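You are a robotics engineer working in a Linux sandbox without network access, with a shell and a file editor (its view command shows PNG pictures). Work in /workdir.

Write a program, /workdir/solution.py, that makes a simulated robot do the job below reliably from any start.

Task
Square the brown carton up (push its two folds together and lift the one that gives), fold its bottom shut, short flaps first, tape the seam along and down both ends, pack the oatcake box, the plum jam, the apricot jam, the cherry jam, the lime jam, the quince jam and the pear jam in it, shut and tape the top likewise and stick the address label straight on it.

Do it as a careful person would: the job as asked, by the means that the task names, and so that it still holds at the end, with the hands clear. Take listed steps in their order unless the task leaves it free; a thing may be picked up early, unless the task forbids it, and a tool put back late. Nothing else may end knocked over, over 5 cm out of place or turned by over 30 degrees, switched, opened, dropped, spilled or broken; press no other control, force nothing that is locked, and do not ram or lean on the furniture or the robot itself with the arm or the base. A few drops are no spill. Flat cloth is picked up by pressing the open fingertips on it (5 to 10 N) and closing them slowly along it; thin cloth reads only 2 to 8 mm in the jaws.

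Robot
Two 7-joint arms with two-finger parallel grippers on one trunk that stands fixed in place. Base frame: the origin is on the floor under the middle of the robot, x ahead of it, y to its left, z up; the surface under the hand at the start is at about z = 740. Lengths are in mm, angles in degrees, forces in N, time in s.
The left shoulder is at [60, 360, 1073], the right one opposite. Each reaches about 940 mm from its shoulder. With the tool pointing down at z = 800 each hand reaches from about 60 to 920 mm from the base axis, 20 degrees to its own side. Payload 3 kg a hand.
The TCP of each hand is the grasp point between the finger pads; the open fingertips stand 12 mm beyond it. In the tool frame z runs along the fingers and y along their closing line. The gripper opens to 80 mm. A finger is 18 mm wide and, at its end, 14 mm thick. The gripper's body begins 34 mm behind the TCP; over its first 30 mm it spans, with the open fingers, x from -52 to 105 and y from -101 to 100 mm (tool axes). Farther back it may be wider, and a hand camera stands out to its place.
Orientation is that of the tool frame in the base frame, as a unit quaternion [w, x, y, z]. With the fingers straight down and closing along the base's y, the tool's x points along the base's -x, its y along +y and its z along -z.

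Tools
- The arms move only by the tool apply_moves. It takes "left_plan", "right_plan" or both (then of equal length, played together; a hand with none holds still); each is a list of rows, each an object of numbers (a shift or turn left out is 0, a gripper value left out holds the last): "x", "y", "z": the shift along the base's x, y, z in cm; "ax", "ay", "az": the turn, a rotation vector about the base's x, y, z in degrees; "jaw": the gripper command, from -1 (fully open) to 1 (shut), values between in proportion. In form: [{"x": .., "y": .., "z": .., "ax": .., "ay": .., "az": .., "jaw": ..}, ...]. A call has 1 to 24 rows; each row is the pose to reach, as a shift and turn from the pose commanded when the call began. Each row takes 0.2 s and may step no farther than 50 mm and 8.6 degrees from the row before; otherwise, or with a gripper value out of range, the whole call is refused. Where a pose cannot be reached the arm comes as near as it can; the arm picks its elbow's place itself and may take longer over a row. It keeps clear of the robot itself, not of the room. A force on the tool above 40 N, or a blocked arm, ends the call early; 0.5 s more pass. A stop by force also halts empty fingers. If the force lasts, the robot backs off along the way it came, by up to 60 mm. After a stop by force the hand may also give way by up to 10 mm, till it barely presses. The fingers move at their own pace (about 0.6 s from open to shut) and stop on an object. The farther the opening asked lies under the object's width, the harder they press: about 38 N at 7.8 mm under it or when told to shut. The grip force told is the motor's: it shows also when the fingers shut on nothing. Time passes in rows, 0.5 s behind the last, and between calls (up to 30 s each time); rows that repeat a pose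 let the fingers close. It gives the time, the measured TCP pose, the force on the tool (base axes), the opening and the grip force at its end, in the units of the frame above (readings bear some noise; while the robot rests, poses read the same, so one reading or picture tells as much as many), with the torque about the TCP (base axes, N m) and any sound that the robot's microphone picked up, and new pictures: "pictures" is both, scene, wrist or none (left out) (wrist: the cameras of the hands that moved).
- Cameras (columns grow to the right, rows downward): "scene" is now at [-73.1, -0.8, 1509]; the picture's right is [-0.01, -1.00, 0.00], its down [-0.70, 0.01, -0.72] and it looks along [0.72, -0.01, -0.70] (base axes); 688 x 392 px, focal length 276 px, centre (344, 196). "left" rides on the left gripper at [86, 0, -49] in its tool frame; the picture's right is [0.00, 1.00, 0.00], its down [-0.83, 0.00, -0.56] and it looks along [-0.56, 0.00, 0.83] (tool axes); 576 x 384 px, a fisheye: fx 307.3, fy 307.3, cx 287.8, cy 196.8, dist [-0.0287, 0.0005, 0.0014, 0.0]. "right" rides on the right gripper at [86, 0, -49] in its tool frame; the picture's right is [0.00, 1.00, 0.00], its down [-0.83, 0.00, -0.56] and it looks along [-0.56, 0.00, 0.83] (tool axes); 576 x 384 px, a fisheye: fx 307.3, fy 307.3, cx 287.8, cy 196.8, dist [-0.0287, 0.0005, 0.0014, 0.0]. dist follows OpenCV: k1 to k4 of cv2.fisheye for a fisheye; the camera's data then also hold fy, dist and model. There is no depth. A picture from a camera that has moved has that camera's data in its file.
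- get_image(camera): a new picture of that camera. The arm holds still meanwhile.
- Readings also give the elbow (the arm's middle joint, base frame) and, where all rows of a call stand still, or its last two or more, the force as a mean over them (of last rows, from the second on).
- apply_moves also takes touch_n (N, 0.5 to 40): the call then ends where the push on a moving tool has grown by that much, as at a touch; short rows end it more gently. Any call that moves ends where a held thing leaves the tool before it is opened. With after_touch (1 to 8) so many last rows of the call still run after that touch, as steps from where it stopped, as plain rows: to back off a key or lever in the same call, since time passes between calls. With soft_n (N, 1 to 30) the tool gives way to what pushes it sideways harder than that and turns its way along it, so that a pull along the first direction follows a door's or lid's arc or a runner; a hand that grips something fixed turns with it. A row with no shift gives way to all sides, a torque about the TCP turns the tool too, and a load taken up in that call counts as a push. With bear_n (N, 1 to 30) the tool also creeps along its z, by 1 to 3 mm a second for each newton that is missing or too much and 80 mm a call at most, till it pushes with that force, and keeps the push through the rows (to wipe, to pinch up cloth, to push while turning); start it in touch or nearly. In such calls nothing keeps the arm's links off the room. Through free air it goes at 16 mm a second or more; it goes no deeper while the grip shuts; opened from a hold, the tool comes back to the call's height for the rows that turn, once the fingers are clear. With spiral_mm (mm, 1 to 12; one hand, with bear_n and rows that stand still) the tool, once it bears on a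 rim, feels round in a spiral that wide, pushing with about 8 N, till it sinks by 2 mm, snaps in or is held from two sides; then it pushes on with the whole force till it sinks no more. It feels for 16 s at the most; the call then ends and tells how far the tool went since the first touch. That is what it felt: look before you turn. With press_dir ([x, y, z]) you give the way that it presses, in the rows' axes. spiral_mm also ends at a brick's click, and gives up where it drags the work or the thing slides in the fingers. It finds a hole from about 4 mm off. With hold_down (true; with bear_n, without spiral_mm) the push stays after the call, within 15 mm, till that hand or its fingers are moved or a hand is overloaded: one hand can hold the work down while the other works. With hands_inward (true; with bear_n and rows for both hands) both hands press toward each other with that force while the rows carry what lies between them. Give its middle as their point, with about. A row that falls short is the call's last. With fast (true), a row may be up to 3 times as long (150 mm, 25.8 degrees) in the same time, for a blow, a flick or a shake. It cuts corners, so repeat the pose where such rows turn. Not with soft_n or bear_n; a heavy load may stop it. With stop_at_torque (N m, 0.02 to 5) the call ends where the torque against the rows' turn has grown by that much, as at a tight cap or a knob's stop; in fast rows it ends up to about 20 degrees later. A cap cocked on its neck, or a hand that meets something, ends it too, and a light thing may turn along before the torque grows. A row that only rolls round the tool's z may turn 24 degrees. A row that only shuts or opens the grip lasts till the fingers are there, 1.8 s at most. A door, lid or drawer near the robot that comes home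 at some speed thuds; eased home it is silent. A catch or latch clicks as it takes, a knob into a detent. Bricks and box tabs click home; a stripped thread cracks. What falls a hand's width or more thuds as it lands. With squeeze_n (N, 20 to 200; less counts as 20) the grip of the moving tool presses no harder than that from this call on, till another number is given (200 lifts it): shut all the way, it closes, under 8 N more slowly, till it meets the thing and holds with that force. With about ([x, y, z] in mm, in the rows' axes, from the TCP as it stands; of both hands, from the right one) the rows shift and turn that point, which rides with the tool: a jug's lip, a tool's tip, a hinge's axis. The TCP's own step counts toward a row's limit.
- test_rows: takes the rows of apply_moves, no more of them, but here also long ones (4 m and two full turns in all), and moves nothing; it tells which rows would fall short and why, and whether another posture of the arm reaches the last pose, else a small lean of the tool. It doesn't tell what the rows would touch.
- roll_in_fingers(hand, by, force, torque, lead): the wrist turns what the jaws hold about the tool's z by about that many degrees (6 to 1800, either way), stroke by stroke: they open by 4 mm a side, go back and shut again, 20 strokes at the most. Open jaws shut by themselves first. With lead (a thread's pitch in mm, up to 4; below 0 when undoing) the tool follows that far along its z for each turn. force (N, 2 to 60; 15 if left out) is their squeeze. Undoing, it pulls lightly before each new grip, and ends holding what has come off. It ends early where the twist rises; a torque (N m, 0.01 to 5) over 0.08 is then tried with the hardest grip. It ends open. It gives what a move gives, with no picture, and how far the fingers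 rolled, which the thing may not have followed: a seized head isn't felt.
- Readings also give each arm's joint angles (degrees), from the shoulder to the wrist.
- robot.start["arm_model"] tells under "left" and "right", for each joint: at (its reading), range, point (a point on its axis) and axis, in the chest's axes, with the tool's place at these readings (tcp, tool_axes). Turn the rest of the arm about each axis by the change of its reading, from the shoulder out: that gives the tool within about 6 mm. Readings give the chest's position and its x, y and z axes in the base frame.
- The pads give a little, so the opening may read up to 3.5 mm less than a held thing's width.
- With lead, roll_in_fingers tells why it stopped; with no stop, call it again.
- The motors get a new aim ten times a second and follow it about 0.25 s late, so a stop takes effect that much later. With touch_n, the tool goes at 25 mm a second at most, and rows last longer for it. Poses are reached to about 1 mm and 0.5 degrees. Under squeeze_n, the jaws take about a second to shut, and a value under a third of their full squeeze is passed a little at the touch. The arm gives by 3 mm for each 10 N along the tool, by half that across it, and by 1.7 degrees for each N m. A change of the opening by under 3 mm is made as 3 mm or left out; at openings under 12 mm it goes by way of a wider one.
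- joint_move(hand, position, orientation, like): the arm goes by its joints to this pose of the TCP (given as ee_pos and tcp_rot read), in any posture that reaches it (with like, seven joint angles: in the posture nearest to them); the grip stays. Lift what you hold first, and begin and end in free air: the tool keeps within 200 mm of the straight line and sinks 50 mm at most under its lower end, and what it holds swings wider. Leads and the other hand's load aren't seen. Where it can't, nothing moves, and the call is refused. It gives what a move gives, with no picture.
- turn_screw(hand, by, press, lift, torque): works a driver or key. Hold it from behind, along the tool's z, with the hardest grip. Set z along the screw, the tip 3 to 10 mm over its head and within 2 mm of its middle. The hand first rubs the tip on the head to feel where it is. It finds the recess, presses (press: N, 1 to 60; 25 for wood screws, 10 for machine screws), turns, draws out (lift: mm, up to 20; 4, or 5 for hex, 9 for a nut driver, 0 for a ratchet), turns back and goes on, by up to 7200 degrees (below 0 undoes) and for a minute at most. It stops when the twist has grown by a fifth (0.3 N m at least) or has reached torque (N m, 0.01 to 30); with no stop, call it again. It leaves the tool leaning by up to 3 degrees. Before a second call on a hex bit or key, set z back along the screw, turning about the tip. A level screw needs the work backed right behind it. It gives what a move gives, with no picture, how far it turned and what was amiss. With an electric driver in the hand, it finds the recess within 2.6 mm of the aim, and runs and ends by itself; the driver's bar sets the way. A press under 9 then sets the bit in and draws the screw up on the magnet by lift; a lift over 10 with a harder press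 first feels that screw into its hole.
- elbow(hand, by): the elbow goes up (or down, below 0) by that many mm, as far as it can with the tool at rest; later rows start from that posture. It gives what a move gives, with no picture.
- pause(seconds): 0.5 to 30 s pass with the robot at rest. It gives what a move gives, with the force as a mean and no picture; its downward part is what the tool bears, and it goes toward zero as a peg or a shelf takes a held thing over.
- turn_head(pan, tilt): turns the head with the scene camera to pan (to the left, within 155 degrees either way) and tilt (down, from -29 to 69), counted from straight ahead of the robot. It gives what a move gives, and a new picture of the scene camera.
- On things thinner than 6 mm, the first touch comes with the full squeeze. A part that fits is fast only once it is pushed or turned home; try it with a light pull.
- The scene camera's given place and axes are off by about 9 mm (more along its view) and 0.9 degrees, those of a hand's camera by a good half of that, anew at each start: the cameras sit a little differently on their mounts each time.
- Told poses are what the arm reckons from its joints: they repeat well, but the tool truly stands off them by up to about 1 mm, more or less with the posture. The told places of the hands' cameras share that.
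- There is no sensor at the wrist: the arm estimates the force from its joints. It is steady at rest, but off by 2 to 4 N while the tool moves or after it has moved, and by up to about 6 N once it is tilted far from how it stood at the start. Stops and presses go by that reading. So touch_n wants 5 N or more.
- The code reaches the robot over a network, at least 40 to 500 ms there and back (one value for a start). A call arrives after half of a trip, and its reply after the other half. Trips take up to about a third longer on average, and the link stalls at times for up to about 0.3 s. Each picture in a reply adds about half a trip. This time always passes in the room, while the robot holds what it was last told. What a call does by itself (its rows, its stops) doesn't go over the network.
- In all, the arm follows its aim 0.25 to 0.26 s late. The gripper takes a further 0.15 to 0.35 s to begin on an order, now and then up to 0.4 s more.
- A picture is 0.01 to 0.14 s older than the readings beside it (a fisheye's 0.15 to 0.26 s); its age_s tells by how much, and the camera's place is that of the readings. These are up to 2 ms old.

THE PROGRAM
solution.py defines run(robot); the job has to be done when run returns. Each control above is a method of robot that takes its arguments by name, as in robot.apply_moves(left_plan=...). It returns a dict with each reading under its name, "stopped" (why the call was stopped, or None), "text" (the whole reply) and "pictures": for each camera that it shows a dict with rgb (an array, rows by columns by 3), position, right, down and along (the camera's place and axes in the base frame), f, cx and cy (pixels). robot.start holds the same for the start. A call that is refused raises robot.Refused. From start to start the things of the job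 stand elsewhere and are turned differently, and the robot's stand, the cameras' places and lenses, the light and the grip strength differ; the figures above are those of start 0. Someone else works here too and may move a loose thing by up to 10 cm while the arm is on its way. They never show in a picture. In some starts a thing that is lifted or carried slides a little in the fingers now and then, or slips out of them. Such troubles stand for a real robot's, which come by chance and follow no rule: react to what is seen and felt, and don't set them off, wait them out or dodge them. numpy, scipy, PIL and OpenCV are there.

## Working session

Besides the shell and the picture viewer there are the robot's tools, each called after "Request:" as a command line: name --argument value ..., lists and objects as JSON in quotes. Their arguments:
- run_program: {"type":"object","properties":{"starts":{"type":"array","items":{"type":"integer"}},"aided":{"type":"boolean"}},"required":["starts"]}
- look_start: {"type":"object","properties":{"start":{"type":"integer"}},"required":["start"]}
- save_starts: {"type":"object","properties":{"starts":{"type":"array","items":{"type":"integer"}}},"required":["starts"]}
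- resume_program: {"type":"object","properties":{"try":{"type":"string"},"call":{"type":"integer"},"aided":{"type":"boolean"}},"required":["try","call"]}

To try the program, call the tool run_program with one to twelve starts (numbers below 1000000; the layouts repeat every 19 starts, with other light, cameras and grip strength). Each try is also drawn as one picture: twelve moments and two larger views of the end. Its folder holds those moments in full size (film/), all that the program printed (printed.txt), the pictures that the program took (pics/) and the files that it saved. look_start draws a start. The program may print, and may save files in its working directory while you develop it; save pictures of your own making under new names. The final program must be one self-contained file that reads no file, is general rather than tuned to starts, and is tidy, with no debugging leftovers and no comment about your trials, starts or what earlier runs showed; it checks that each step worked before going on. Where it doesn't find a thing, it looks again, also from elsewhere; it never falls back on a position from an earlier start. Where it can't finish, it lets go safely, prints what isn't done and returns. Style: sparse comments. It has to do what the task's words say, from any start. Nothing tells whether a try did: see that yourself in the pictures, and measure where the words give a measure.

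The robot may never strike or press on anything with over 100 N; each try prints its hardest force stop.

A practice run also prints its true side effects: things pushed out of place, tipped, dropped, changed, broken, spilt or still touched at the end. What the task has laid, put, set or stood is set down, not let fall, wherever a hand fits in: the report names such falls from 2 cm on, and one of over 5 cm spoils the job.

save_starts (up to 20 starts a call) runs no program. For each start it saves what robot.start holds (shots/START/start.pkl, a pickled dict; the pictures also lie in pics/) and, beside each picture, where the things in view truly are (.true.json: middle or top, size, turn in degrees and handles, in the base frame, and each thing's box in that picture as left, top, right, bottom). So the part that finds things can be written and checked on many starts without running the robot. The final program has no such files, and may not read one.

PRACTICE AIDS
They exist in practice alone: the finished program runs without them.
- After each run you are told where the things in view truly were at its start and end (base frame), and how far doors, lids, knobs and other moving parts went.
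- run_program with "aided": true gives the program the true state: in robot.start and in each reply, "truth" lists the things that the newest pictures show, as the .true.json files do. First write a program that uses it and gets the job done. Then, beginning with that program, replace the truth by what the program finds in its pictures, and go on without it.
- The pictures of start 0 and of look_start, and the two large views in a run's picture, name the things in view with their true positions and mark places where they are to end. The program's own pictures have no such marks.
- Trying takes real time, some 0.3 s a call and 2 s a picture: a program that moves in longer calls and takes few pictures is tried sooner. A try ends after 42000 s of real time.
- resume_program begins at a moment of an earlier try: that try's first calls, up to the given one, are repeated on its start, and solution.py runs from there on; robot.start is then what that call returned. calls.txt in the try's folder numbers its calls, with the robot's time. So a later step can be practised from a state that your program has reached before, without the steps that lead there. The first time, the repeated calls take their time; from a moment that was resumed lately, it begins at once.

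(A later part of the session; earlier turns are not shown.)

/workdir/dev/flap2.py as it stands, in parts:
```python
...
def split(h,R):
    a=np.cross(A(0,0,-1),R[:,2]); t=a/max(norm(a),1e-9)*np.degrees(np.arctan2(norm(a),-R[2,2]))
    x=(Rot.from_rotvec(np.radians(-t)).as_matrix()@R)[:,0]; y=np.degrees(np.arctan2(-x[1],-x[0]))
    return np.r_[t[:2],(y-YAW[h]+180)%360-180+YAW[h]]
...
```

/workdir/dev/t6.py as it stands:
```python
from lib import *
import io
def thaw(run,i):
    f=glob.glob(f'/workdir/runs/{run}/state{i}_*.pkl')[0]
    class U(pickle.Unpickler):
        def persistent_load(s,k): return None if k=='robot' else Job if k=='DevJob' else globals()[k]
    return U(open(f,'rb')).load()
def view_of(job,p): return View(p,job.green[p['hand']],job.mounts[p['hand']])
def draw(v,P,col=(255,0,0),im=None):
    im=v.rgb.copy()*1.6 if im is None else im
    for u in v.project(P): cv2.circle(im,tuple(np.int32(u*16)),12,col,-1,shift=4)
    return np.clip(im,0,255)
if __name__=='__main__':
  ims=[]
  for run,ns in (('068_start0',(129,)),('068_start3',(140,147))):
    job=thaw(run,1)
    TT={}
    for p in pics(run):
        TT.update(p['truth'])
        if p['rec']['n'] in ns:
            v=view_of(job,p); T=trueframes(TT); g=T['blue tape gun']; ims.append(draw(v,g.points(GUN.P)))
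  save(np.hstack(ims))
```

```bash
cd /workdir/src; sed -n 400,770p p6_job.py; cat dbg.py go.sh mk.sh
```

```text
        near = [t for t in self.loose() if t.kind is not FALLEN_JAR and t.frame.distance(place) < 200]
        return any(self.stand_aside(t, floor(place, size, size)) for t in sorted(near, key=lambda t: t.frame.distance(place))[:3])

    def fetch(self, hand, thing, pitch):
        """Picks a thing up as it has to be held for packing; first moves it or a neighbour if need be."""
        for left in 4, 3, 2, 1, 0:
            if self.pick(hand, thing, (pitch,)):
                return
            require(left and self.thin_out(thing.frame, 50), f'the {thing.name} is out of reach')

    def drag_gun(self, goal):
        """Slides the tape gun by its tail to a place that depends on where it lies."""
        require(self.pick(RIGHT, self.gun, [BY_TAIL], lift=0), 'the tape gun is out of reach')
        self.gun_home = self.gun_home or self.gun.frame
        place = goal(self.gun.frame)
        self.bot.play({RIGHT: [self.held[RIGHT][1][:2]]}, place, step=10)
        self.let_go(RIGHT, 14, 88)
        self.gun.frame = place
        self.bot.things.append(self.gun)

    def take_gun(self):
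        for _ in range(3):
            self.make_room(self.gun_zone())
            if within_reach(self.gun.frame).distance(self.gun.frame):
                self.handle(RIGHT, lambda: self.drag_gun(within_reach))
            if self.pick(RIGHT, self.gun, [BY_NECK]):
                self.gun_home = self.gun_home or self.gun.frame
                return
        raise Trouble('the tape gun is out of reach')

    def return_gun(self):
        def errand():
            if RIGHT not in self.held:
                self.take_gun()
            self.gun.frame = within_reach(self.gun_home)
            self.put_on_table(RIGHT)

        self.handle(RIGHT, errand)
        if self.gun.frame.distance(self.gun_home) > 32:
            self.handle(RIGHT, lambda: self.drag_gun(lambda _: self.gun_home))

    def free_places(self, hand, thing, keep_free):
        """Batches of places for a thing on one hand's side. The first leave room for others that have to move."""
        bot, merits, foot = self.bot, {}, thing.corners()[::2]
        yaws = {JAR: [0], FALLEN_JAR: [180]}.get(thing.kind, (0, 45, 90, 135))
        for x, y, yaw in product(np.arange(35, 420, 12), np.arange(bot.half_width - 48, -100, -12), yaws):
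            frame = bot.table.moved(x, SIDES[hand] * y, yaw)
            reach = norm((frame.origin - SHOULDERS[hand])[:2])
            if reach < 780 and (frame.y > self.work.y) == (hand == LEFT):
                spare = Thing(thing.kind, frame).gap(keep_free).min()
                room = min(bot.gap(frame.points(foot)).min(), bot.table.local(frame.points(foot))[:, 0].min() + 10)
                if spare > 22 and room > 10 and bot.gap(frame.at(0, 0, TABLE + 130)) > 60:
                    merits[frame] = min(room, 40) + min(spare, 40) / 2 - max(0, reach - 750) / 2 - frame.distance(thing.frame) / 25
        waiting = sum(self.hand_for(t) == hand and t.gap(keep_free).min() < 18 for t in self.loose())
        spots = np.array([f.origin for f in merits])
        left = {f: capacity(spots, f.origin, waiting) for f in merits}
        apart = []
        for f in sorted(merits, key=lambda f: (left[f], merits[f]), reverse=True):
            if all(f.distance(g) > 30 for g in apart):
                apart.append(f)
        for count in range(waiting, -1, -1):
            yield [f for f in apart if left[f] == count][:9]

    # ---- the steps

    def begin(self, legs, *args, hands=SIDES, like=None, frame=None):
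        """Travels to where a manoeuvre on the carton starts; gives its legs, ready to play."""
        legs = {h: legs(SIDES[h], *args) for h in hands}
        self.bot.travel({h: sum(legs[h], []) for h in hands}, frame or self.carton.frame, like)
        return [dict(zip(hands, leg)) for leg in zip(*legs.values())]

    def back_out(self):
        for shift in (0, 10, 25), (0, 20, 15), (0, 0, 100):
            with suppress(Stopped):
                self.bot.shift({h: vec(*shift) * (1, side, 1) for h, side in SIDES.items()}, self.carton.frame, step=12)

    def perform(self, legs, *args, steps):
        """Plays a manoeuvre of both hands, and backs out of it if they are stopped."""
        try:
            for leg, step in zip(self.begin(legs, *args), steps):
                with suppress(Slipped):
                    self.bot.play(leg, self.carton.frame, step=step, degrees=8, rest=2)
        except Stopped:
            self.back_out()

    def square(self, angle=0):
        """Opens the carton, from the angle at which its walls stand, till it stays square."""
        for left in 4, 3, 2, 1, 0:
            if abs(angle - 90) < 14:
                return
            require(left, 'the carton does not stay square')
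            try:
                self.open_out(0 if angle < 6 else min(angle, 80))
            except Stopped:
                self.back_out()
            angle = self.inspect(lying, [85])[0]

    def open_out(self, angle):
        """Opens the carton well past square, since its creases spring back."""
        bot = self.bot
        for last_try in False, False, True:
            frame, slide = self.carton.frame, self.best_slide(angle)
            self.make_room(self.squaring_zone(angle, slide))
            down, meet, lift, let_go, *_ = self.begin(opening_legs, angle, slide)
            bot.play(down, frame, step=20)
            if angle or last_try or lies_flat_at(self.look(*SIDES), frame):
                break
            self.inspect(lying, [0])
            self.look_over()
        bot.play(meet, frame, step=8)
        bot.play(lift, frame, step=5, degrees=4, rest=2)
        self.carton.frame = self.squared(angle, slide)
        sunk = bot.press({RIGHT: -UP}, lambda: bot.force(RIGHT)[2], 9, 2, 12)
        over, to_stop, back = ({RIGHT: leg} for leg in opening_legs(-1, angle, slide, sunk)[4:])
        bot.play({LEFT: let_go[LEFT]}, frame, step=25)
        bot.play(over, frame, step=6, rest=1)
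        with suppress(Stopped):
            bot.play(to_stop, frame, step=5, touch_n=10)
        bot.play(back, frame, step=10)

    def tumble(self, how, shape, angles):
        """Takes the carton between both hands, turns it and sets it down at the work place."""
        bot = self.bot
        for _ in range(3):
            frame = self.carton.frame
            self.make_room(self.tumbling_zone(frame, how))
            with suppress(Stopped):
                over, near, meet, carry, release, away = self.begin(
                    lambda side: tumbling_legs(side, frame, self.work, **how), frame=BASE)
                bot.play(over, step=30)
                bot.play(near, step=10)
                bot.play(meet, step=4)
                bot.play({h: [clasp(side, frame, how['low'], how['rolls'][0], how['dips'][0])] for h, side in SIDES.items()},
                         step=3, rest=2)
                if (bot.force(LEFT) - bot.force(RIGHT)) @ frame.R[:, 1] / 2 > 9:
                    break
            self.back_out()
            found = self.inspect(shape, angles)
            if shape is lying:
                self.square(found[0])
        else:
            raise Trouble('the hands get no hold on the carton')
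        bot.play(carry, step=14, degrees=6)
        self.carton.frame = self.work
        try:
            bot.play(release, step=3)
            bot.play(away)
        except Stopped:
            self.back_out()

    def shut(self, shape, rim, angles):
        """Folds the short flaps in, then the long ones over them, creasing each so that it stays."""
        creased = False
        for _ in range(9):
            angles = self.inspect(shape, angles)
            short, long = min(angles[:2]), min(angles[2:])
            if creased and short > 70 and long > 35:
                return
            creased = short > 70 and long > 23
            if creased:
                self.perform(crease_long_legs, rim, steps=(40, 8, 10, 30))
                angles = HALF_SHUT
            elif short > 35:
                self.perform(tuck_legs, rim, steps=(40, 8, 40, 40, 8, 20))
                angles = [85, 85, 33, 33]
            else:
                self.perform(crease_short_legs, rim, short - 2, steps=(40, 12, 25))
                angles = [50, 50, *angles[2:]]
        raise Trouble('the flaps do not stay folded')

    def tape(self, shape, rim):
        angles = HALF_SHUT
        for _ in range(2):
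            if self.carton.frame.distance(self.work) > 10 or abs(self.carton.frame.yaw - self.work.yaw) > 2.5:
                self.tumble(dict(low=rim - 20, high=rim - 20, rolls=(0, 0), dips=(12, 12), carry=rim - 20), shape, angles)
                self.inspect(shape, angles)
            self.run_tape(shape, rim)
            angles = self.inspect(shape, SHUT)
            if min(angles[2:]) > 78 and tape_gaps(self.views, self.carton.frame, rim + LID) == 0:
                return
        raise Trouble('the tape does not hold the seam')

    def run_tape(self, shape, rim):
        bot, frame = self.bot, self.carton.frame

        def path(lean):
            return [GUN_HANGS] + [frame.pose(*w) for w in sum(taping_legs(-1, rim + LID, lean), [])]

        def lean_from(postures):
            leans = np.arange(np.interp(bot.squeeze(RIGHT), (24, 34), (50, 36)), 20, -5)
            return next((lean for lean in leans if (bot.trace(RIGHT, postures, densify(path(lean)))[1] > 10).any()), 18)

        def get_ready():
            self.take_gun()
            behind, push, off = self.begin(trimming_legs, hands=[LEFT], frame=BASE)
            bot.travel({RIGHT: path(lean_from(bot.postures(RIGHT, *GUN_HANGS)))}, like=TAPING_POSTURE)
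            lean = lean_from(bot.joints(RIGHT)[None])
            bot.play(behind, step=25)
            bot.play(push, step=8, rest=2)
            bot.play(off, step=25)
            bot.load[RIGHT] = (self.gun.corners() - self.held[RIGHT][1][0]) @ GUN_HOLD
            bot.play({RIGHT: taping_legs(-1, rim + LID, lean)[0]}, frame, step=25)
            return lean

        lean = self.handle(RIGHT, get_ready)
        down, meet, up = ({RIGHT: leg} for leg in taping_legs(-1, rim + LID, lean)[1:4])
        near, shut, ease, aside, back, lower, stay, rise, leave = self.begin(hold_legs, rim, hands=[LEFT])
        bot.play(near, frame)
        bot.play(shut, frame, rest=2)
        self.carton.blocks = bounds(shape(SHUT))
        bot.play(down, frame, step=25, rest=2)
        tare = bot.force(RIGHT)[2]
        bot.play(meet, frame, step=4, rest=2)
        bot.play(up, frame, step=5, degrees=3, rest=2)
        sink = bot.press({RIGHT: -UP}, lambda: bot.force(RIGHT)[2] - tare, 9, 5.6, 10)
        first, second, corner, end, cut, away = ({RIGHT: leg} for leg in taping_legs(-1, rim + LID, lean, sink)[4:])
        bot.play(first, frame, step=8, rest=2)
        bot.play(ease, frame, step=4)
        bot.play(aside, frame)
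        bot.play(second, frame, step=8, degrees=4, rest=2)
        bot.play(back, frame)
        bot.play(lower, frame)
        bot.play(stay, frame, step=5, rest=2)
        bot.play(corner, frame, step=5, rest=2)
        bot.play(end, frame, step=5, rest=2)
        bot.play(cut, frame, step=8, degrees=3)
        bot.play(rise, frame)
        bot.mind_elbow(LEFT, leave[LEFT], frame)
        bot.play(leave, frame)
        self.handle(RIGHT, lambda: RIGHT in self.held and bot.play(away, frame))
        self.return_gun()

    def spread(self):
        """Bends the top flaps outward, so that the hands fit in."""
        self.make_room(floor(self.work, 135, 205))
        angles = [0] * 4
        for _ in range(6):
            angles = self.inspect(TOP_UP, angles)
            if max(angles[:2]) > -42:
                self.perform(spread_short_legs, steps=(25, 10, 25))
                angles = [*SPREAD[:2], *angles[2:]]
            elif max(angles[2:]) > -11:
                self.perform(spread_long_legs, steps=(25, 10, 25))
                angles = SPREAD
            else:
                return
        raise Trouble('the top flaps do not stay open')

    def pack(self):
        """The box goes in the middle, and three jars at each end."""
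        slots = {side: list(SLOTS) for side in SIDES.values()}
        for thing in self.goods:
            hand = self.hand_for(thing)
            side = SIDES[hand] if slots[SIDES[hand]] else -SIDES[hand]
            x, *slot = (28, 0, 0, 0, 0) if thing is self.box else slots[side].pop(0)
            require(any(self.handle(hand, lambda: self.stow(hand, thing, side, x + dx, *slot)) for dx in (0, -4, 4)),
                    f'the {thing.name} does not go in')

    def stow(self, hand, thing, side, x, y, yaw, pitch, tilt):
        bot, frame = self.bot, self.carton.frame
        self.fetch(hand, thing, pitch)
        if thing is self.box:
            pose, way = (vec(x, y, thing.kind.top + 1), DOWN), [-3 * UP]
        else:
            lean = Rx(side * 10) @ Rz(yaw) @ Ry(-tilt)
            foot = vec(x, side * y, TABLE + 8 + 25 * norm(lean[2, :2]))
            pose = foot + lean @ UP * (self.held[hand][1][0][2] - TABLE), lean @ Ry(-pitch) @ DOWN
            # A tilted jar is not pressed down, or its foot slides. The middle one goes in where there is most room.
            way = [UP] if tilt else [(0, side * (WIDTHS[self.box.kind][0] / 2 - 37), 14), (0, 0, 14), -3 * UP]
        stowed = self.put(hand, frame, pose, way, 7, 190, 120)
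        if stowed:
            bot.travel({hand: [(vec(0, SIDES[hand] * 250, TABLE + 290), DOWN, 80)]}, frame)
        else:
            self.put_on_table(hand, floor(frame, 110, 200))
            self.inspect(TOP_UP, SPREAD)
        return stowed

    def peel_label(self):
        bot = self.bot
        near, scoop, peel, lift = peeling_legs()
        for _ in range(4):
            planned = self.label.frame = Frame(self.label.frame.x, self.label.frame.y, wrap(self.label.frame.yaw, 180, bot.table.yaw))
            bot.travel({LEFT: [(*w, 26) for w in near + scoop + lift]}, planned)
            bot.play({LEFT: near}, planned)
            if not self.refind(self.label, self.look(LEFT)):
                self.look_for(LEFT, self.label)
            elif self.label.frame.distance(planned) < 10:
                frame = self.label.frame.moved(0, 0, 180 * round((planned.yaw - self.label.frame.yaw) / 180))
                with suppress(Stopped):
                    bot.play({LEFT: scoop}, frame, step=5, rest=1)
                    bot.grip(LEFT, 0, squeeze_n=20)
                with suppress(Slipped):
                    bot.play({LEFT: peel}, frame, step=4)
                bot.play({LEFT: lift}, frame, step=15)
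                if not self.refind(self.label, self.look(LEFT)):
                    return
        raise Trouble('the label does not come off its stand')

    def lay_label(self):
        bot, frame = self.bot, self.carton.frame
        bot.load[LEFT] = np.array([(0, 0, 110)])
        _, over, pin, unpin = self.begin(pinning_legs, hands=[RIGHT])
        near, lay, off, away = self.begin(labelling_legs, hands=[LEFT])
        bot.play(near, frame, step=15, rest=3)
        with suppress(Slipped):
            bot.play(lay, frame, step=6, rest=1)
        bot.load[LEFT] = np.zeros((0, 3))
        bot.play(over, frame, step=20)
        bot.play(pin, frame, step=5, rest=2)
        bot.grip(LEFT, 12)
        bot.play(off, frame, step=5)
        bot.play(away, frame, step=15)
        bot.play(unpin, frame, step=20)

    def stick_label(self):
        bot = self.bot
        self.peel_label()
        for _ in range(3):
            self.lay_label()
            if place := self.find_stuck_label():
                break
        require(place, 'the label is not on the carton')
        spots = [(vec(x, 0, RIM + LID + 12), Rz(90 * np.sign(place.yaw)).T @ crosswise(1, 0), 30) for x in (-38, 0, 38)]
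        bot.travel({LEFT: [offset(w, 0, 0, z) for w in spots for z in (30, 0)]}, place)
        for spot in spots:
            bot.play({LEFT: [offset(spot, 0, 0, 12)]}, place)
            require(bot.feel(LEFT, place.at(*spot[0]) - 6 * UP, 7), 'the label is not pressed on')
            bot.shift({LEFT: 14 * UP}, step=10)
        place = self.find_stuck_label()
        require(place and abs(wrap(place.yaw - self.carton.frame.yaw, 90)) < 8, 'the label is not straight')

    def find_stuck_label(self):
        self.inspect(TOP_UP, SHUT)
        return STUCK_LABEL.fit(self.views, STUCK_LABEL.search(self.views, self.carton.frame, 260, 320)[0][1])

    def steps(self):
        return (('looking round', self.survey),
                ('squaring the carton', self.square),
                ('standing it bottom up', lambda: self.tumble(TURN_UP, lying, [85])),
                ('shutting the bottom', lambda: self.shut(BOTTOM_UP, HIGH_RIM, [0] * 4)),
                ('taping the bottom', lambda: self.tape(BOTTOM_UP, HIGH_RIM)),
                ('turning it over', lambda: self.tumble(TURN_OVER, BOTTOM_UP, SHUT)),
                ('spreading the top flaps', self.spread),
                ('packing', self.pack),
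                ('shutting the top', lambda: self.shut(TOP_UP, RIM, SPREAD)),
                ('taping the top', lambda: self.tape(TOP_UP, RIM)),
                ('sticking the label on', self.stick_label),
                ('drawing the hands back', self.look_over))

    def give_up(self):
        """Sets down what the hands hold and draws them back."""
        def set_down(hand):
            self.put_on_table(hand, *[floor(self.work, 110, 200)] * (self.held[hand][0] is not self.gun))

        for hand, act in [*product(self.held, [set_down]), *product(SIDES, [self.bot.draw_back])]:
            with suppress(Trouble, self.robot.Refused):
                act(hand)


def run(robot):
    job = Job(robot)
    names, steps = zip(*job.steps())
    for i, step in enumerate(steps):
        try:
            step()
        except Exception as trouble:
            print(f'Stopped: {trouble}. Not done:', ', '.join(names[i:]))
            job.give_up()
            return
    print('The carton is packed, taped and labelled.')
# ---- development only
import json, sys, time, pickle, traceback, os
np.set_printoptions(precision=1,suppress=True,linewidth=220)
class Spy:
    def __init__(s,r,n=0): s.r=r; s.start=r.start; s.Refused=r.Refused; s.n=n; s.tag=''; s.truth={}; s.T={}; s.log=open('log.jsonl','w')
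    def say(s,*a):
        s.log.write(json.dumps(dict(call='say',n=s.n,tag=s.tag,text=' '.join(map(str,a))))+'\n'); s.log.flush()
    def __getattr__(s,name):
        f=getattr(s.r,name)
        def call(**k):
            try: out=f(**k)
            except s.Refused as e: s.say('REFUSED',name,e); raise
            s.n+=1
            rec={a:v for a,v in out.items() if a not in('pictures','text')}; rec.update(n=s.n,call=name,tag=s.tag)
            fr=[x for x in traceback.extract_stack()[:-1] if x.filename.endswith('solution.py')]
            rec['where']='>'.join(f'{x.name}:{x.lineno}' for x in fr if x.name not in('run','<lambda>','send','<module>','<listcomp>','drive'))
            note=' / '.join(l for l in out['text'].split('\n') if l.strip() and not l.startswith(('time_s','left_','right_','chest','head','truth','stops so far','picture')) and 'joints allow' not in l)
            rec['note']=note
            if name=='get_image':
                s.truth[k['camera']]={t['name']:t for t in out.get('truth') or []}; s.T.update(s.truth[k['camera']]); p=out['pictures'][k['camera']]
                rec['camera']=k['camera']; rec['pic']={a:v for a,v in p.items() if a!='rgb'}
                rec['file']=f"p{s.n:03d}_{k['camera']}.png"; cv2.imwrite(rec['file'],np.asarray(p['rgb'])[...,::-1]); rec['note']=''
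            else: rec.pop('truth',None)
            s.log.write(json.dumps(rec,default=lambda a:np.asarray(a).tolist())+'\n'); s.log.flush()
            return out
        return call
def oracle(T,shape,angles,old):
    C={k[13:]:v for k,v in T.items() if k.startswith('brown carton')}
    ang=[C[k]['now'] if 'back' not in k else 180-C[k]['now'] for k in ('left wall','right wall','back wall') if k in C]
    W={k:vec(*C[k]['centre']) for k in ('left wall','right wall') if k in C}
    if len(W)==2: c=(W['left wall']+W['right wall'])/2; f=Frame(*c[:2],bearing(W['left wall']-W['right wall'])-90)
    else:
        k=next(iter(W)); ax=[C[n]['axis'] for n in C if n.endswith('flap') and n.startswith(('left','right'))]
        yaw=wrap(bearing(ax[0]),180) if ax else old.yaw
        f=Frame(*W[k][:2],yaw).moved(0,-122 if k[0]=='l' else 122)
    if shape is lying: return f,ang[:1],ang[:1]
    part=' bottom flap' if shape is BOTTOM_UP else ' top flap'
    names=('left','right')+(('back','front') if shape is BOTTOM_UP else ('front','back'))
    return f,[C[n+part]['now'] if n+part in C else a for n,a in zip(names,angles)],ang[:1]
ORACLE=False
def trueframe(T,thing):
    n={'label':'address label','tape gun':'blue tape gun','flat carton':'brown carton'}.get(thing.name,thing.name)
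    if n not in T: return None
    t=T[n]
    if thing.kind is LABEL: return Frame(*t['centre'][:2],t['yaw']+90)
    if thing.kind is GUN: return Frame(*t['handles'][0][:2],t['yaw']).moved(50,0)
    if thing.kind is FLAT: return Frame(*t['centre'][:2],t['yaw']+90).moved(0,-85)
    return Frame(*t['centre'][:2],t['yaw'])
class DevJob(Job):
    def steps(s):
        a=Job.steps(s); return a[:1]+(('making room',lambda:s.make_room(s.squaring_zone(0,s.best_slide(0)))),)+a[1:]
    def refind(s,thing,views,*a,**k):
        old=thing.frame; ok=Job.refind(s,thing,views,*a,**k); t=trueframe(s.robot.T,thing); f=thing.frame
        e=None if t is None else vec(*t.local(f.origin)[:2],0 if thing.kind is JAR else wrap(f.yaw-t.yaw,180))
        s.robot.say('REFIND' if not ok or f.distance(old)>5 or e is not None and abs(e).max()>2.5 else 'refind',thing.name,ok,'LYING'*(thing.kind is FALLEN_BOX),'moved',round(f.distance(old),1),'err',e); return ok
    def find_fallen(s,jar,views):
        ok=Job.find_fallen(s,jar,views); t=s.robot.T.get(jar.name); f=jar.frame
        s.robot.say('FALLEN',jar.name,ok,(round(f.x),round(f.y),round(f.yaw)),'true',t and t['centre'],'scores',[round(x[0],2) for x in FALLEN_JAR.search(views,f,200,200,2)]); return ok
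    def fit_carton(s,shape,angles,choices=()):
        r=s.robot; T={}
        for h in SIDES: T.update(r.truth.get(h,{}))
        try: tr=oracle(T,shape,angles,s.carton.frame) if T else None
        except Exception: tr=None
        got=Job.fit_carton(s,shape,angles,choices)
        d=lambda f:(round(f.x,1),round(f.y,1),round(f.yaw,1))
        r.say('CARTON',{lying:'lying',TOP_UP:'top',BOTTOM_UP:'bottom'}[shape],2,'guess',d(s.carton.frame),[round(a) for a in angles],'got',d(got[0]),[round(a) for a in got[1]],round(float(got[2]),2),*(('true',d(tr[0]),[round(a) for a in tr[1]],tr[2]) if tr else ()))
        return got
def freeze(job):
    K={JAR:'JAR',BOX:'BOX',FALLEN_BOX:'FALLEN_BOX',FALLEN_JAR:'FALLEN_JAR',LABEL:'LABEL',GUN:'GUN',FLAT:'FLAT'}
    class P(pickle.Pickler):
        def persistent_id(s,o):
            if isinstance(o,Kind): return K[o]
            if o is job.robot: return 'robot'
            if isinstance(o,type) and o.__name__ in globals() and globals()[o.__name__] is o and o.__module__!='numpy' and not o.__module__.startswith('scipy'): return o.__name__
    import io; f=io.BytesIO(); st=job.bot.state; job.bot.state=None; job.views=[]; P(f).dump(job); job.bot.state=st; return f.getvalue()
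def thaw(data,robot):
    class U(pickle.Unpickler):
        def persistent_load(s,k): return robot if k=='robot' else globals()[k]
    import io; job=U(io.BytesIO(data)).load(); job.bot.state=robot.start; return job
def drive(robot,first=0,last=99,state=None,n=0):
    r=Spy(robot,n); job=DevJob(r) if state is None else thaw(state,r); t0=time.time()
    for i,(name,step) in enumerate(job.steps()):
        if not first<=i<=last: continue
        r.tag=name; r.say('STEP',i,name,'wall',round(time.time()-t0))
        if i: open(f'state{i}_{r.n}.pkl','wb').write(freeze(job))
        try: step()
        except Exception as e:
            w='>'.join(f'{x.name}:{x.lineno}' for x in traceback.extract_tb(e.__traceback__)[1:])
            print('FAIL',i,name,r.n,w,repr(e)[:300]); r.say('FAIL',w,repr(e)); 
            for h in SIDES: r.get_image(camera=h)
            return job
        if i==0: r.say('THINGS',[(t.name[:5],round(t.frame.x),round(t.frame.y),round(t.frame.yaw)) for t in job.bot.things],'table',round(job.bot.table.x),round(job.bot.table.y),round(job.bot.table.yaw,1),job.bot.half_width)
    open(f'state{i+1 if last==99 else last+1}_{r.n}.pkl','wb').write(freeze(job))
    print('done',r.n,round(time.time()-t0)); return job
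#!/bin/bash
# go.sh ORACLE first last [run]   builds the dev solution; with a run, embeds that run's state for the first step
cd /workdir/src
python3 - "$@" <<'P' > /tmp/x_run.py
import sys,glob,base64
o,first,last=sys.argv[1:4]; print('ORACLE =',bool(int(o)))
if len(sys.argv)>4:
    f=glob.glob(f'/workdir/runs/{sys.argv[4]}/state{first}_*.pkl')[0]; n=int(f[:-4].split('_')[-1]); print('resume at call',n,file=sys.stderr)
    print(f'import base64\ndef run(robot): drive(robot,{first},{last},base64.b64decode({base64.b64encode(open(f,"rb").read())!r}),{n})')
else: print(f'def run(robot): drive(robot,{first},{last})')
P
./mk.sh dbg.py $EXTRA /tmp/x_run.py
#!/bin/bash
cd /workdir/src; cat p[0-9]_*.py "$@" > /workdir/solution.py; python3 -m py_compile /workdir/solution.py
```

```bash
cd /workdir/dev; cat ed.py; cat t93.py; cat t91.py; ls ../runs | tail -15; ls ../runs/115* -d
```

```text
def sub(f,*pairs):
    p='/workdir/src/'+f; s=open(p).read()
    for a,b in zip(pairs[::2],pairs[1::2]):
        assert s.count(a)==1,(f,s.count(a),a[:80]); s=s.replace(a,b)
    open(p,'w').write(s)
def between(f,a,b,new):
    p='/workdir/src/'+f; s=open(p).read(); assert s.count(a)==1,(f,s.count(a),a); i=s.index(a); j=s.index(b,i+1) if b else len(s)
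    open(p,'w').write(s[:i]+new+s[j:])
import json,sys,numpy as np
np.set_printoptions(precision=2,suppress=True)
for run in sys.argv[1:]:
    print(run)
    L=[r for r in map(json.loads,open(f'/workdir/runs/{run}/log.jsonl')) if 'run_tape' in r.get('where','') and 'get_ready' not in r['where'] and 'right_ee_pos' in r][4:22]
    t=np.array(L[0]['right_contact_force']); u=np.array(L[0]['right_wrist_torque'])
    for r in L: print(r['n'],r['where'].split('run_tape:')[1][:4],np.array(r['right_ee_pos']).round(),(r['right_contact_force']-t).round(),(r['right_wrist_torque']-u)[0].round(2),r['right_gripper_width'],r['note'][:40])
from t41 import *
run,i=sys.argv[1],int(sys.argv[2])
job=revive(run,i)
op=job.put_on_table
def put(hand,*frames):
    t=job.held[hand][0]; a=t.frame; t0=time.time()
    try: return op(hand,*frames)
    finally: print(t.name,round(a.x),round(a.y),'->',round(t.frame.x),round(t.frame.y),'%.1fs'%(time.time()-t0))
job.put_on_table=put
try:
    for k,(name,step) in enumerate(job.steps()):
        if k>=max(1,i-1): print(name); step()
except Trouble as e: print(name,e)
print([w[:100] for w in job.robot.warn[:6]])
112_start91
113_start91
114_start91
115_start102
115_start103
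115_start106
115_start110
115_start85
115_start86
115_start88
115_start89
115_start90
115_start92
115_start93
115_start94
../runs/115_start102
../runs/115_start103
../runs/115_start106
../runs/115_start110
../runs/115_start85
../runs/115_start86
../runs/115_start88
../runs/115_start89
../runs/115_start90
../runs/115_start92
../runs/115_start93
../runs/115_start94
```

```bash
cd /workdir/dev; cat > t94.py <<'E'
import json,sys,numpy as np
from scipy.spatial.transform import Rotation as Ro
np.set_printoptions(precision=2,suppress=True)
run,tag=sys.argv[1:3]
L=[r for r in map(json.loads,open(f'/workdir/runs/{run}/log.jsonl')) if 'run_tape' in r.get('where','') and 'get_ready' not in r['where'] and 'return_gun' not in r['where'] and 'right_ee_pos' in r and tag in r['tag']]
for r in L:
    w,x,y,z=r['right_tcp_rot']; R=Ro.from_quat([x,y,z,w]).as_matrix()
    print(r['n'],r['where'].split('run_tape:')[1][:4],np.array(r['right_ee_pos']).round(),np.array(r['right_contact_force']).round(),'x',R[:,0].round(2),r['right_gripper_width'],r['right_finger_force'],np.array(r['right_joint angles']).round(),r['note'][:60])
E
python3 t94.py 115_start106 top; python3 lg.py 115_start106 'CARTON|THINGS' | tail -8
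```

```text
530 1790 [ 642. -289. 1079.] [ 1. -2. -3.] x [-0.16 -0.28  0.95] 22.0 21.7 [  30.   -2.  -18.  144. -155.   62.    2.] 
531 1790 [ 643. -289. 1079.] [ 2. -1. -4.] x [-0.16 -0.28  0.95] 22.0 22.2 [  30.   -2.  -18.  144. -155.   62.    2.] 
532 1791 [ 643. -289. 1079.] [ 2. -1. -4.] x [-0.16 -0.28  0.95] 22.0 21.9 [  30.   -2.  -18.  144. -155.   62.    2.] 
533 1792 [ 643. -289. 1079.] [ 2. -2. -4.] x [-0.16 -0.28  0.95] 22.0 21.6 [  30.   -2.  -18.  144. -155.   62.    2.] 
534 1794 [ 635. -353.  901.] [-0.  0. -5.] x [-0.21 -0.67  0.71] 22.0 21.9 [  27.   26.  -18.  143. -156.   81.   47.] 
535 1796 [ 639. -323.  902.] [ 1. -6. -4.] x [-0.21 -0.67  0.72] 22.4 22.6 [  28.   26.  -15.  141. -153.   80.   44.] heard: rip
536 1797 [ 642. -290.  997.] [ 1. -0. -5.] x [-0.18 -0.48  0.86] 22.0 22.1 [  31.   11.  -16.  144. -153.   71.   22.] heard: snap, rip
537 1797 [ 652. -206. 1034.] [ 3. -1.  4.] x [-0.15 -0.16  0.98] 22.4 22.2 [  36.   10.  -13.  138. -146.   68.   -5.] heard: rip
538 1800 [ 664. -117. 1036.] [ 4. -2.  5.] x [-0.15 -0.13  0.98] 22.2 21.9 [  40.   16.   -8.  129. -137.   69.  -13.] heard: rip, rip
539 1801 [ 664. -117. 1036.] [ 4. -2.  5.] x [-0.15 -0.13  0.98] 22.2 21.8 [  40.   16.   -8.  129. -137.   69.  -13.] 
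540 1802 [ 664. -117. 1036.] [ 3. -2.  5.] x [-0.14 -0.13  0.98] 22.2 22.0 [  40.   16.   -8.  129. -137.   69.  -13.] 
541 1803 [ 680.   16. 1044.] [ 0. -1.  8.] x [-0.09  0.34  0.94] 22.0 22.0 [  46.   26.   -5.  111. -129.   66.  -50.] heard: rip, rip
542 1803 [ 696.  147. 1027.] [ 0. -1.  1.] x [-0.05  0.58  0.82] 22.2 21.9 [  50.   42.   -3.   87. -121.   64.  -76.] heard: rip, rip
543 1803 [706. 231. 959.] [ 1. -1. -0.] x [-0.01  0.92  0.4 ] 22.0 21.7 [  52.   62.   -2.   61. -115.   59. -114.] 
544 1804 [706. 231. 959.] [ 0. -0. -1.] x [-0.01  0.92  0.4 ] 22.0 21.9 [  52.   62.   -2.   61. -115.   59. -114.] 
545 1805 [706. 231. 959.] [ 1. -1.  0.] x [-0.01  0.92  0.4 ] 22.0 22.6 [  52.   62.   -2.   61. -115.   59. -115.] 
546 1806 [706. 231. 959.] [ 1. -1.  0.] x [-0.01  0.92  0.4 ] 22.0 22.0 [  52.   62.   -2.   61. -115.   59. -114.] 
547 1807 [708. 254. 915.] [ 2.  4. -3.] x [-0.01  0.95  0.31] 22.9 22.4 [  52.   74.   -2.   46. -112.   58. -124.] heard: rip
548 1808 [707. 250. 876.] [-0.  4. -3.] x [-0.01  0.95  0.32] 23.5 22.1 [  52.   79.   -2.   42. -112.   58. -123.] heard: rip, snap, rip
549 1809 [706. 236. 940.] [ 2. -2. -6.] x [-0.04  0.72  0.7 ] 23.3 22.4 [  53.   67.   -4.   56. -114.   62.  -93.] 
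550 1810 [706. 236. 939.] [ 2. -1. -4.] x [-0.04  0.72  0.7 ] 23.3 21.8 [  53.   67.   -4.   56. -114.   62.  -93.] 
551 1812 [707. 236. 940.] [ 2. -1. -5.] x [-0.04  0.72  0.7 ] 23.3 21.7 [  53.   67.   -4.   56. -114.   62.  -94.] 
552 1813 [ 659. -157. 1150.] [ 2. -1. -6.] x [-0.1   0.2   0.98] 22.0 21.9 [  40.   -1.  -14.  132. -142.   56.  -39.] heard: snap
582 1790 [ 644. -288. 1079.] [ 1. -0. -2.] x [-0.16 -0.29  0.94] 22.0 22.4 [  34.   -2.  -22.  143. -156.   62.    3.] 
583 1790 [ 644. -289. 1080.] [ 2. -2. -4.] x [-0.16 -0.29  0.94] 22.0 21.3 [  34.   -2.  -22.  143. -156.   62.    3.] 
584 1791 [ 644. -289. 1080.] [ 2. -2. -4.] x [-0.16 -0.29  0.94] 22.0 22.2 [  34.   -2.  -22.  143. -156.   62.    3.] 
585 1792 [ 644. -289. 1080.] [ 1. -2. -4.] x [-0.16 -0.29  0.94] 22.0 21.9 [  34.   -2.  -22.  143. -156.   62.    3.] 
586 1794 [ 636. -354.  902.] [ 3. -0. -5.] x [-0.2  -0.68  0.7 ] 22.0 22.0 [  33.   27.  -23.  142. -156.   79.   49.] 
587 1796 [ 641. -322.  901.] [ 2. -6. -2.] x [-0.2  -0.67  0.72] 22.4 22.0 [  34.   27.  -21.  141. -152.   79.   46.] heard: rip
588 1797 [ 644. -290.  997.] [ 1. -2. -2.] x [-0.18 -0.5   0.85] 22.0 22.0 [  37.   11.  -23.  143. -154.   70.   24.] heard: snap, rip, rip
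589 1797 [ 654. -207. 1033.] [ 2. -1.  4.] x [-0.15 -0.17  0.97] 22.2 21.7 [  42.   10.  -20.  138. -146.   68.   -4.] heard: rip
590 1800 [ 664. -117. 1036.] [ 3. -4.  6.] x [-0.14 -0.14  0.98] 22.2 22.2 [  46.   16.  -15.  129. -136.   67.  -12.] heard: rip, rip
591 1801 [ 664. -117. 1036.] [ 3. -4.  6.] x [-0.14 -0.14  0.98] 22.2 21.8 [  46.   16.  -15.  129. -136.   67.  -12.] 
592 1802 [ 664. -117. 1036.] [ 2. -4.  6.] x [-0.14 -0.14  0.98] 22.2 22.0 [  46.   16.  -15.  129. -136.   67.  -12.] 
593 1803 [ 680.   15. 1044.] [ 3. -4. 10.] x [-0.09  0.34  0.94] 22.0 22.3 [  53.   26.  -14.  111. -128.   64.  -48.] heard: rip, rip
594 1803 [ 694.  147. 1027.] [ 3. -3.  5.] x [-0.06  0.58  0.81] 22.2 22.2 [  55.   43.  -10.   87. -118.   61.  -74.] heard: rip, rip
595 1803 [703. 231. 959.] [ 0. -2. -1.] x [-0.02  0.92  0.4 ] 22.2 22.5 [  55.   62.   -8.   62. -111.   57. -113.] 
596 1804 [703. 231. 959.] [ 1. -2. -0.] x [-0.02  0.92  0.4 ] 22.2 22.1 [  55.   62.   -8.   62. -111.   57. -113.] 
597 1805 [703. 231. 959.] [ 1. -2. -0.] x [-0.02  0.92  0.4 ] 22.2 22.4 [  55.   62.   -8.   62. -111.   57. -113.] 
598 1806 [703. 231. 959.] [ 2. -3. -1.] x [-0.02  0.92  0.4 ] 22.2 21.7 [  55.   62.   -8.   62. -111.   57. -113.] 
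599 1807 [705. 255. 915.] [ 2.  2. -3.] x [-0.02  0.95  0.32] 22.7 21.6 [  55.   73.   -7.   47. -108.   56. -122.] heard: rip
600 1808 [705. 251. 876.] [ 1.  3. -1.] x [-0.02  0.95  0.33] 23.3 21.6 [  54.   79.   -8.   43. -108.   56. -120.] heard: rip, snap, rip
601 1809 [704. 236. 939.] [ 1. -2. -4.] x [-0.04  0.71  0.7 ] 23.3 22.8 [  56.   67.  -10.   56. -110.   60.  -92.] 
602 1810 [704. 236. 939.] [ 0. -3. -5.] x [-0.04  0.71  0.7 ] 23.3 21.7 [  56.   67.  -10.   56. -110.   60.  -92.] 
603 1812 [704. 236. 940.] [ 1. -2. -4.] x [-0.04  0.71  0.7 ] 23.3 22.1 [  56.   67.  -10.   56. -110.   60.  -92.] 
604 1813 [ 660. -158. 1151.] [ 1. -0. -3.] x [-0.1   0.19  0.98] 22.0 21.9 [  46.   -1.  -21.  132. -142.   55.  -38.] heard: snap
475 CARTON top 2 guess (671.4, -35.3, -10.5) [50, 50, -18, -16] got (671.8, -35.4, -10.8) [42, 42, -18, -16] 0.69 true (671.5, -36.0, -10.6) [43, 45, -18, -17] [89.9]
489 CARTON top 2 guess (671.8, -35.4, -10.8) [85, 85, 33, 33] got (671.2, -36.5, -11.0) [85, 84, 33, 33] 0.78 true (671.5, -36.0, -10.6) [85, 86, 31, 33] [89.9]
498 CARTON top 2 guess (671.2, -36.5, -11.0) [87, 87, 44, 44] got (671.1, -34.9, -11.0) [84, 87, 44, 44] 0.8 true (671.5, -36.0, -10.6) [87, 87, 43, 44] [89.9]
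512 CARTON top 2 guess (672.0, -40.0, -7.0) [87, 87, 44, 44] got (673.2, -38.9, -7.0) [84, 84, 44, 44] 0.8 true (673.0, -40.0, -6.6) [87, 87, 43, 43] [89.9]
564 CARTON top 2 guess (673.2, -38.9, -7.0) [90, 90, 90, 90] got (672.8, -39.3, -6.5) [110, 100, 84, 84] 0.85 true (673.0, -40.0, -6.6) [90, 90, 90, 90] [89.9]
616 CARTON top 2 guess (672.8, -39.3, -6.5) [90, 90, 90, 90] got (673.4, -40.6, -6.6) [106, 108, 86, 84] 0.85 true (673.0, -40.0, -6.6) [90, 90, 90, 90] [89.9]
640 CARTON top 2 guess (673.4, -40.6, -6.6) [90, 90, 90, 90] got (672.3, -38.8, -7.1) [106, 108, 84, 84] 0.75 true (673.0, -40.0, -6.6) [90, 90, 90, 90] [89.9]
655 CARTON top 2 guess (672.3, -38.8, -7.1) [90, 90, 90, 90] got (672.3, -39.5, -6.7) [96, 132, 84, 84] 0.74 true (673.0, -40.0, -6.6) [90, 90, 90, 90] [89.9]
```

```bash
cd /workdir/dev; cat t92.py; python3 t92.py 115; cat t18.py
```

```text
from t6 import *
import sys,re
for run in sorted(sum((glob.glob(f'/workdir/runs/{a}*') for a in sys.argv[1:]),[])):
    run=run.split('/')[-1]; st=sorted(glob.glob(f'/workdir/runs/{run}/state*.pkl')); job=thaw(run,int(st[0].split('state')[1].split('_')[0]))
    PP={p['rec']['n']:p for p in pics(run)}
    for l in open(f'/workdir/runs/{run}/log.jsonl'):
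        r=json.loads(l); t=r.get('text','')
        if r['call']=='say' and t.startswith('CARTON') and '[90, 90, 90, 90] got' in t and r['tag'].startswith('taping'):
            f=Frame(*eval(re.search(r'got (\(.*?\))',t)[1])); top=(HIGH_RIM if 'bottom' in t else RIM)+LID; o=[]
            for n,side in ((r['n']-1,1),(r['n'],-1)):
                v=view_of(job,PP[n])
                spots=[(side*y,top) for y in (10,40,70,100,106,110,114)]+[(side*124,top-z) for z in (8,11,14,20,32,44)]
                P=f.points(np.array([[(x,y,z) for x in (-10,0,10,-50,-42,42,50)] for y,z in spots])); b=sample(v.colours[...,1],v.project(P))
                d=np.median(b[:,3:],1)-np.median(b[:,:3],1); o.append(' '.join('%2d'%(100*x) for x in d))
            print(run,t.split()[1][:3],' | '.join(o))
115_start102 bot 37 37 39 42 45 46 44 59 60 56 54 55 55 | 35 39 43 43 44 47 49 52 49 51 48 51 53
115_start102 top 45 46 44 45 44 45 45 37 36 36 39 38 33 | 45 45 45 43 43 42 46 38 38 36 38 37 35
115_start103 bot 37 37 39 41 42 43 45 56 55 56 54 55 54 | 34 35 38 42 41 40 45 45 55 45 51 56 51
115_start103 top 46 46 45 44 46 46 47 41 40 40 38 36 33 | 40 44 45 43 44 45 42 34 42 40 33 36 39
115_start106 bot 37 42 41 46 47 47 49 65 66 61 60 57 66 | 36 40 41 45 45 47 50 55 48 43 49 53 57
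115_start106 top 48 49 49 48 50 50 54 42 43 38 42 39 38 | 45 47 49 47 46 44 46  1 -2  0  0 -1 29
115_start106 top 47 48 48 48 46 48 49 48 42 41 41 39 39 | 44 48 44 48 44 42 48 43 43 37 39 36 33
115_start110 bot 34 34 38 41 40 42 42 63 56 60 55 53 50 | 36 38 42 44 45 46 45 50 48 47 48 47 46
115_start110 top 44 45 45 47 45 44 45 42 39 37 37 35 33 | 45 47 46 44 44 45 46 42 43 40 39 38 37
115_start85 bot 36 38 36 45 45 44 50 57 67 62 62 56 57 | 37 40 45 45 46 46 50 58 56 58 58 56 59
115_start85 top 51 48 50 51 53 53 50 61 51 59 54 55 47 | 47 51 48 48 48 47 51 47 50 49 44 44 43
115_start86 bot 34 37 40 42 45 46 43 51 54 52 52 51 52 | 35 38 41 43 43 43 46 45 51 48 46 46 51
115_start86 top 45 46 46 47 46 46 49 42 38 36 42 41 40 | 45 46 46 46 45 45 47 41 41 40 38 38 39
115_start88 bot 36 40 41 43 46 45 49 54 54 55 50 53 57 | 41 42 47 46 50 49 53 70 55 57 78 57 60
115_start88 top 49 49 50 46 49 49 49 44 45 44 40 40 43 | 49 51 51 53 54 51 56 55 58 57 45 49 40
115_start89 bot 33 36 39 41 42 43 45 59 58 53 56 55 60 | 33 35 39 41 41 42 45 45 43 44 45 43 44
115_start89 top 45 45 47 46 47 47 48 41 41 40 39 37 38 | 44 45 44 43 42 43 45 38 38 34 35 37 36
115_start90 bot 35 40 40 44 44 45 49 60 58 55 57 57 56 | 36 39 43 44 45 47 52 54 60 65 53 55 62
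115_start90 top 47 46 48 46 44 48 49 43 39 41 40 36 38 | 43 48 49 47 46 47 49 38 43 48 45 34 42
115_start92 bot 35 38 40 43 43 44 46 55 54 53 53 52 54 | 35 37 41 43 43 45 46 49 52 46 48 52 55
115_start92 top 44 46 44 46 44 44 44 38 36 37 37 36 33 | 43 46 47 47 45 45 46 43 41 41 39 42 37
115_start93 bot 36 39 38 40 45 47 46 63 56 56 53 50 55 | 37 42 40 44 44 45 47 50 65 45 58 43 57
115_start93 top 46 45 48 43 48 46 50 45 38 38 45 42 36 | 48 45 43 47 42 46 46 42 44 39 47 42 41
115_start94 bot 37 38 40 44 43 44 48 57 55 54 53 53 55 | 33 36 42 43 47 46 47 41 48 48 53 48 54
115_start94 top 45 46 46 45 44 44 46 40 41 40 39 35 38 | 44 46 44 43 42 44 45 37 36 40 32 39 41
from t6 import *
import sys,re
for run in sorted(glob.glob(f'/workdir/runs/{sys.argv[1]}*')):
    run=run.split('/')[-1]; st=sorted(glob.glob(f'/workdir/runs/{run}/state*.pkl')); job=thaw(run,int(st[0].split('state')[1].split('_')[0]))
    PP={p['rec']['n']:p for p in pics(run)}
    for l in open(f'/workdir/runs/{run}/log.jsonl'):
        r=json.loads(l); t=r.get('text','')
        if r['call']=='say' and t.startswith('CARTON') and '[90, 90, 90, 90] got' in t and r['tag'].startswith('taping'):
            f=Frame(*eval(re.search(r'got (\(.*?\))',t)[1])); top=(HIGH_RIM if 'bottom' in t else RIM)+LID; o=[]
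            for n,side in ((r['n']-1,1),(r['n'],-1)):
                v=view_of(job,PP[n]); zs=np.arange(2,104,2)
                P=f.points(np.array([[(x,side*124,top-z) for x in (-10,0,10,-50,-42,42,50)] for z in zs])); b=sample(v.colours[...,1],v.project(P))
                d=np.median(b[:,3:],1)-np.median(b[:,:3],1); o.append(''.join('#' if x>.1 else '.' for x in d)+' %.2f'%np.median(d[d>.1]))
            print(run,r['n'],t.split()[1][:3],*o)
```

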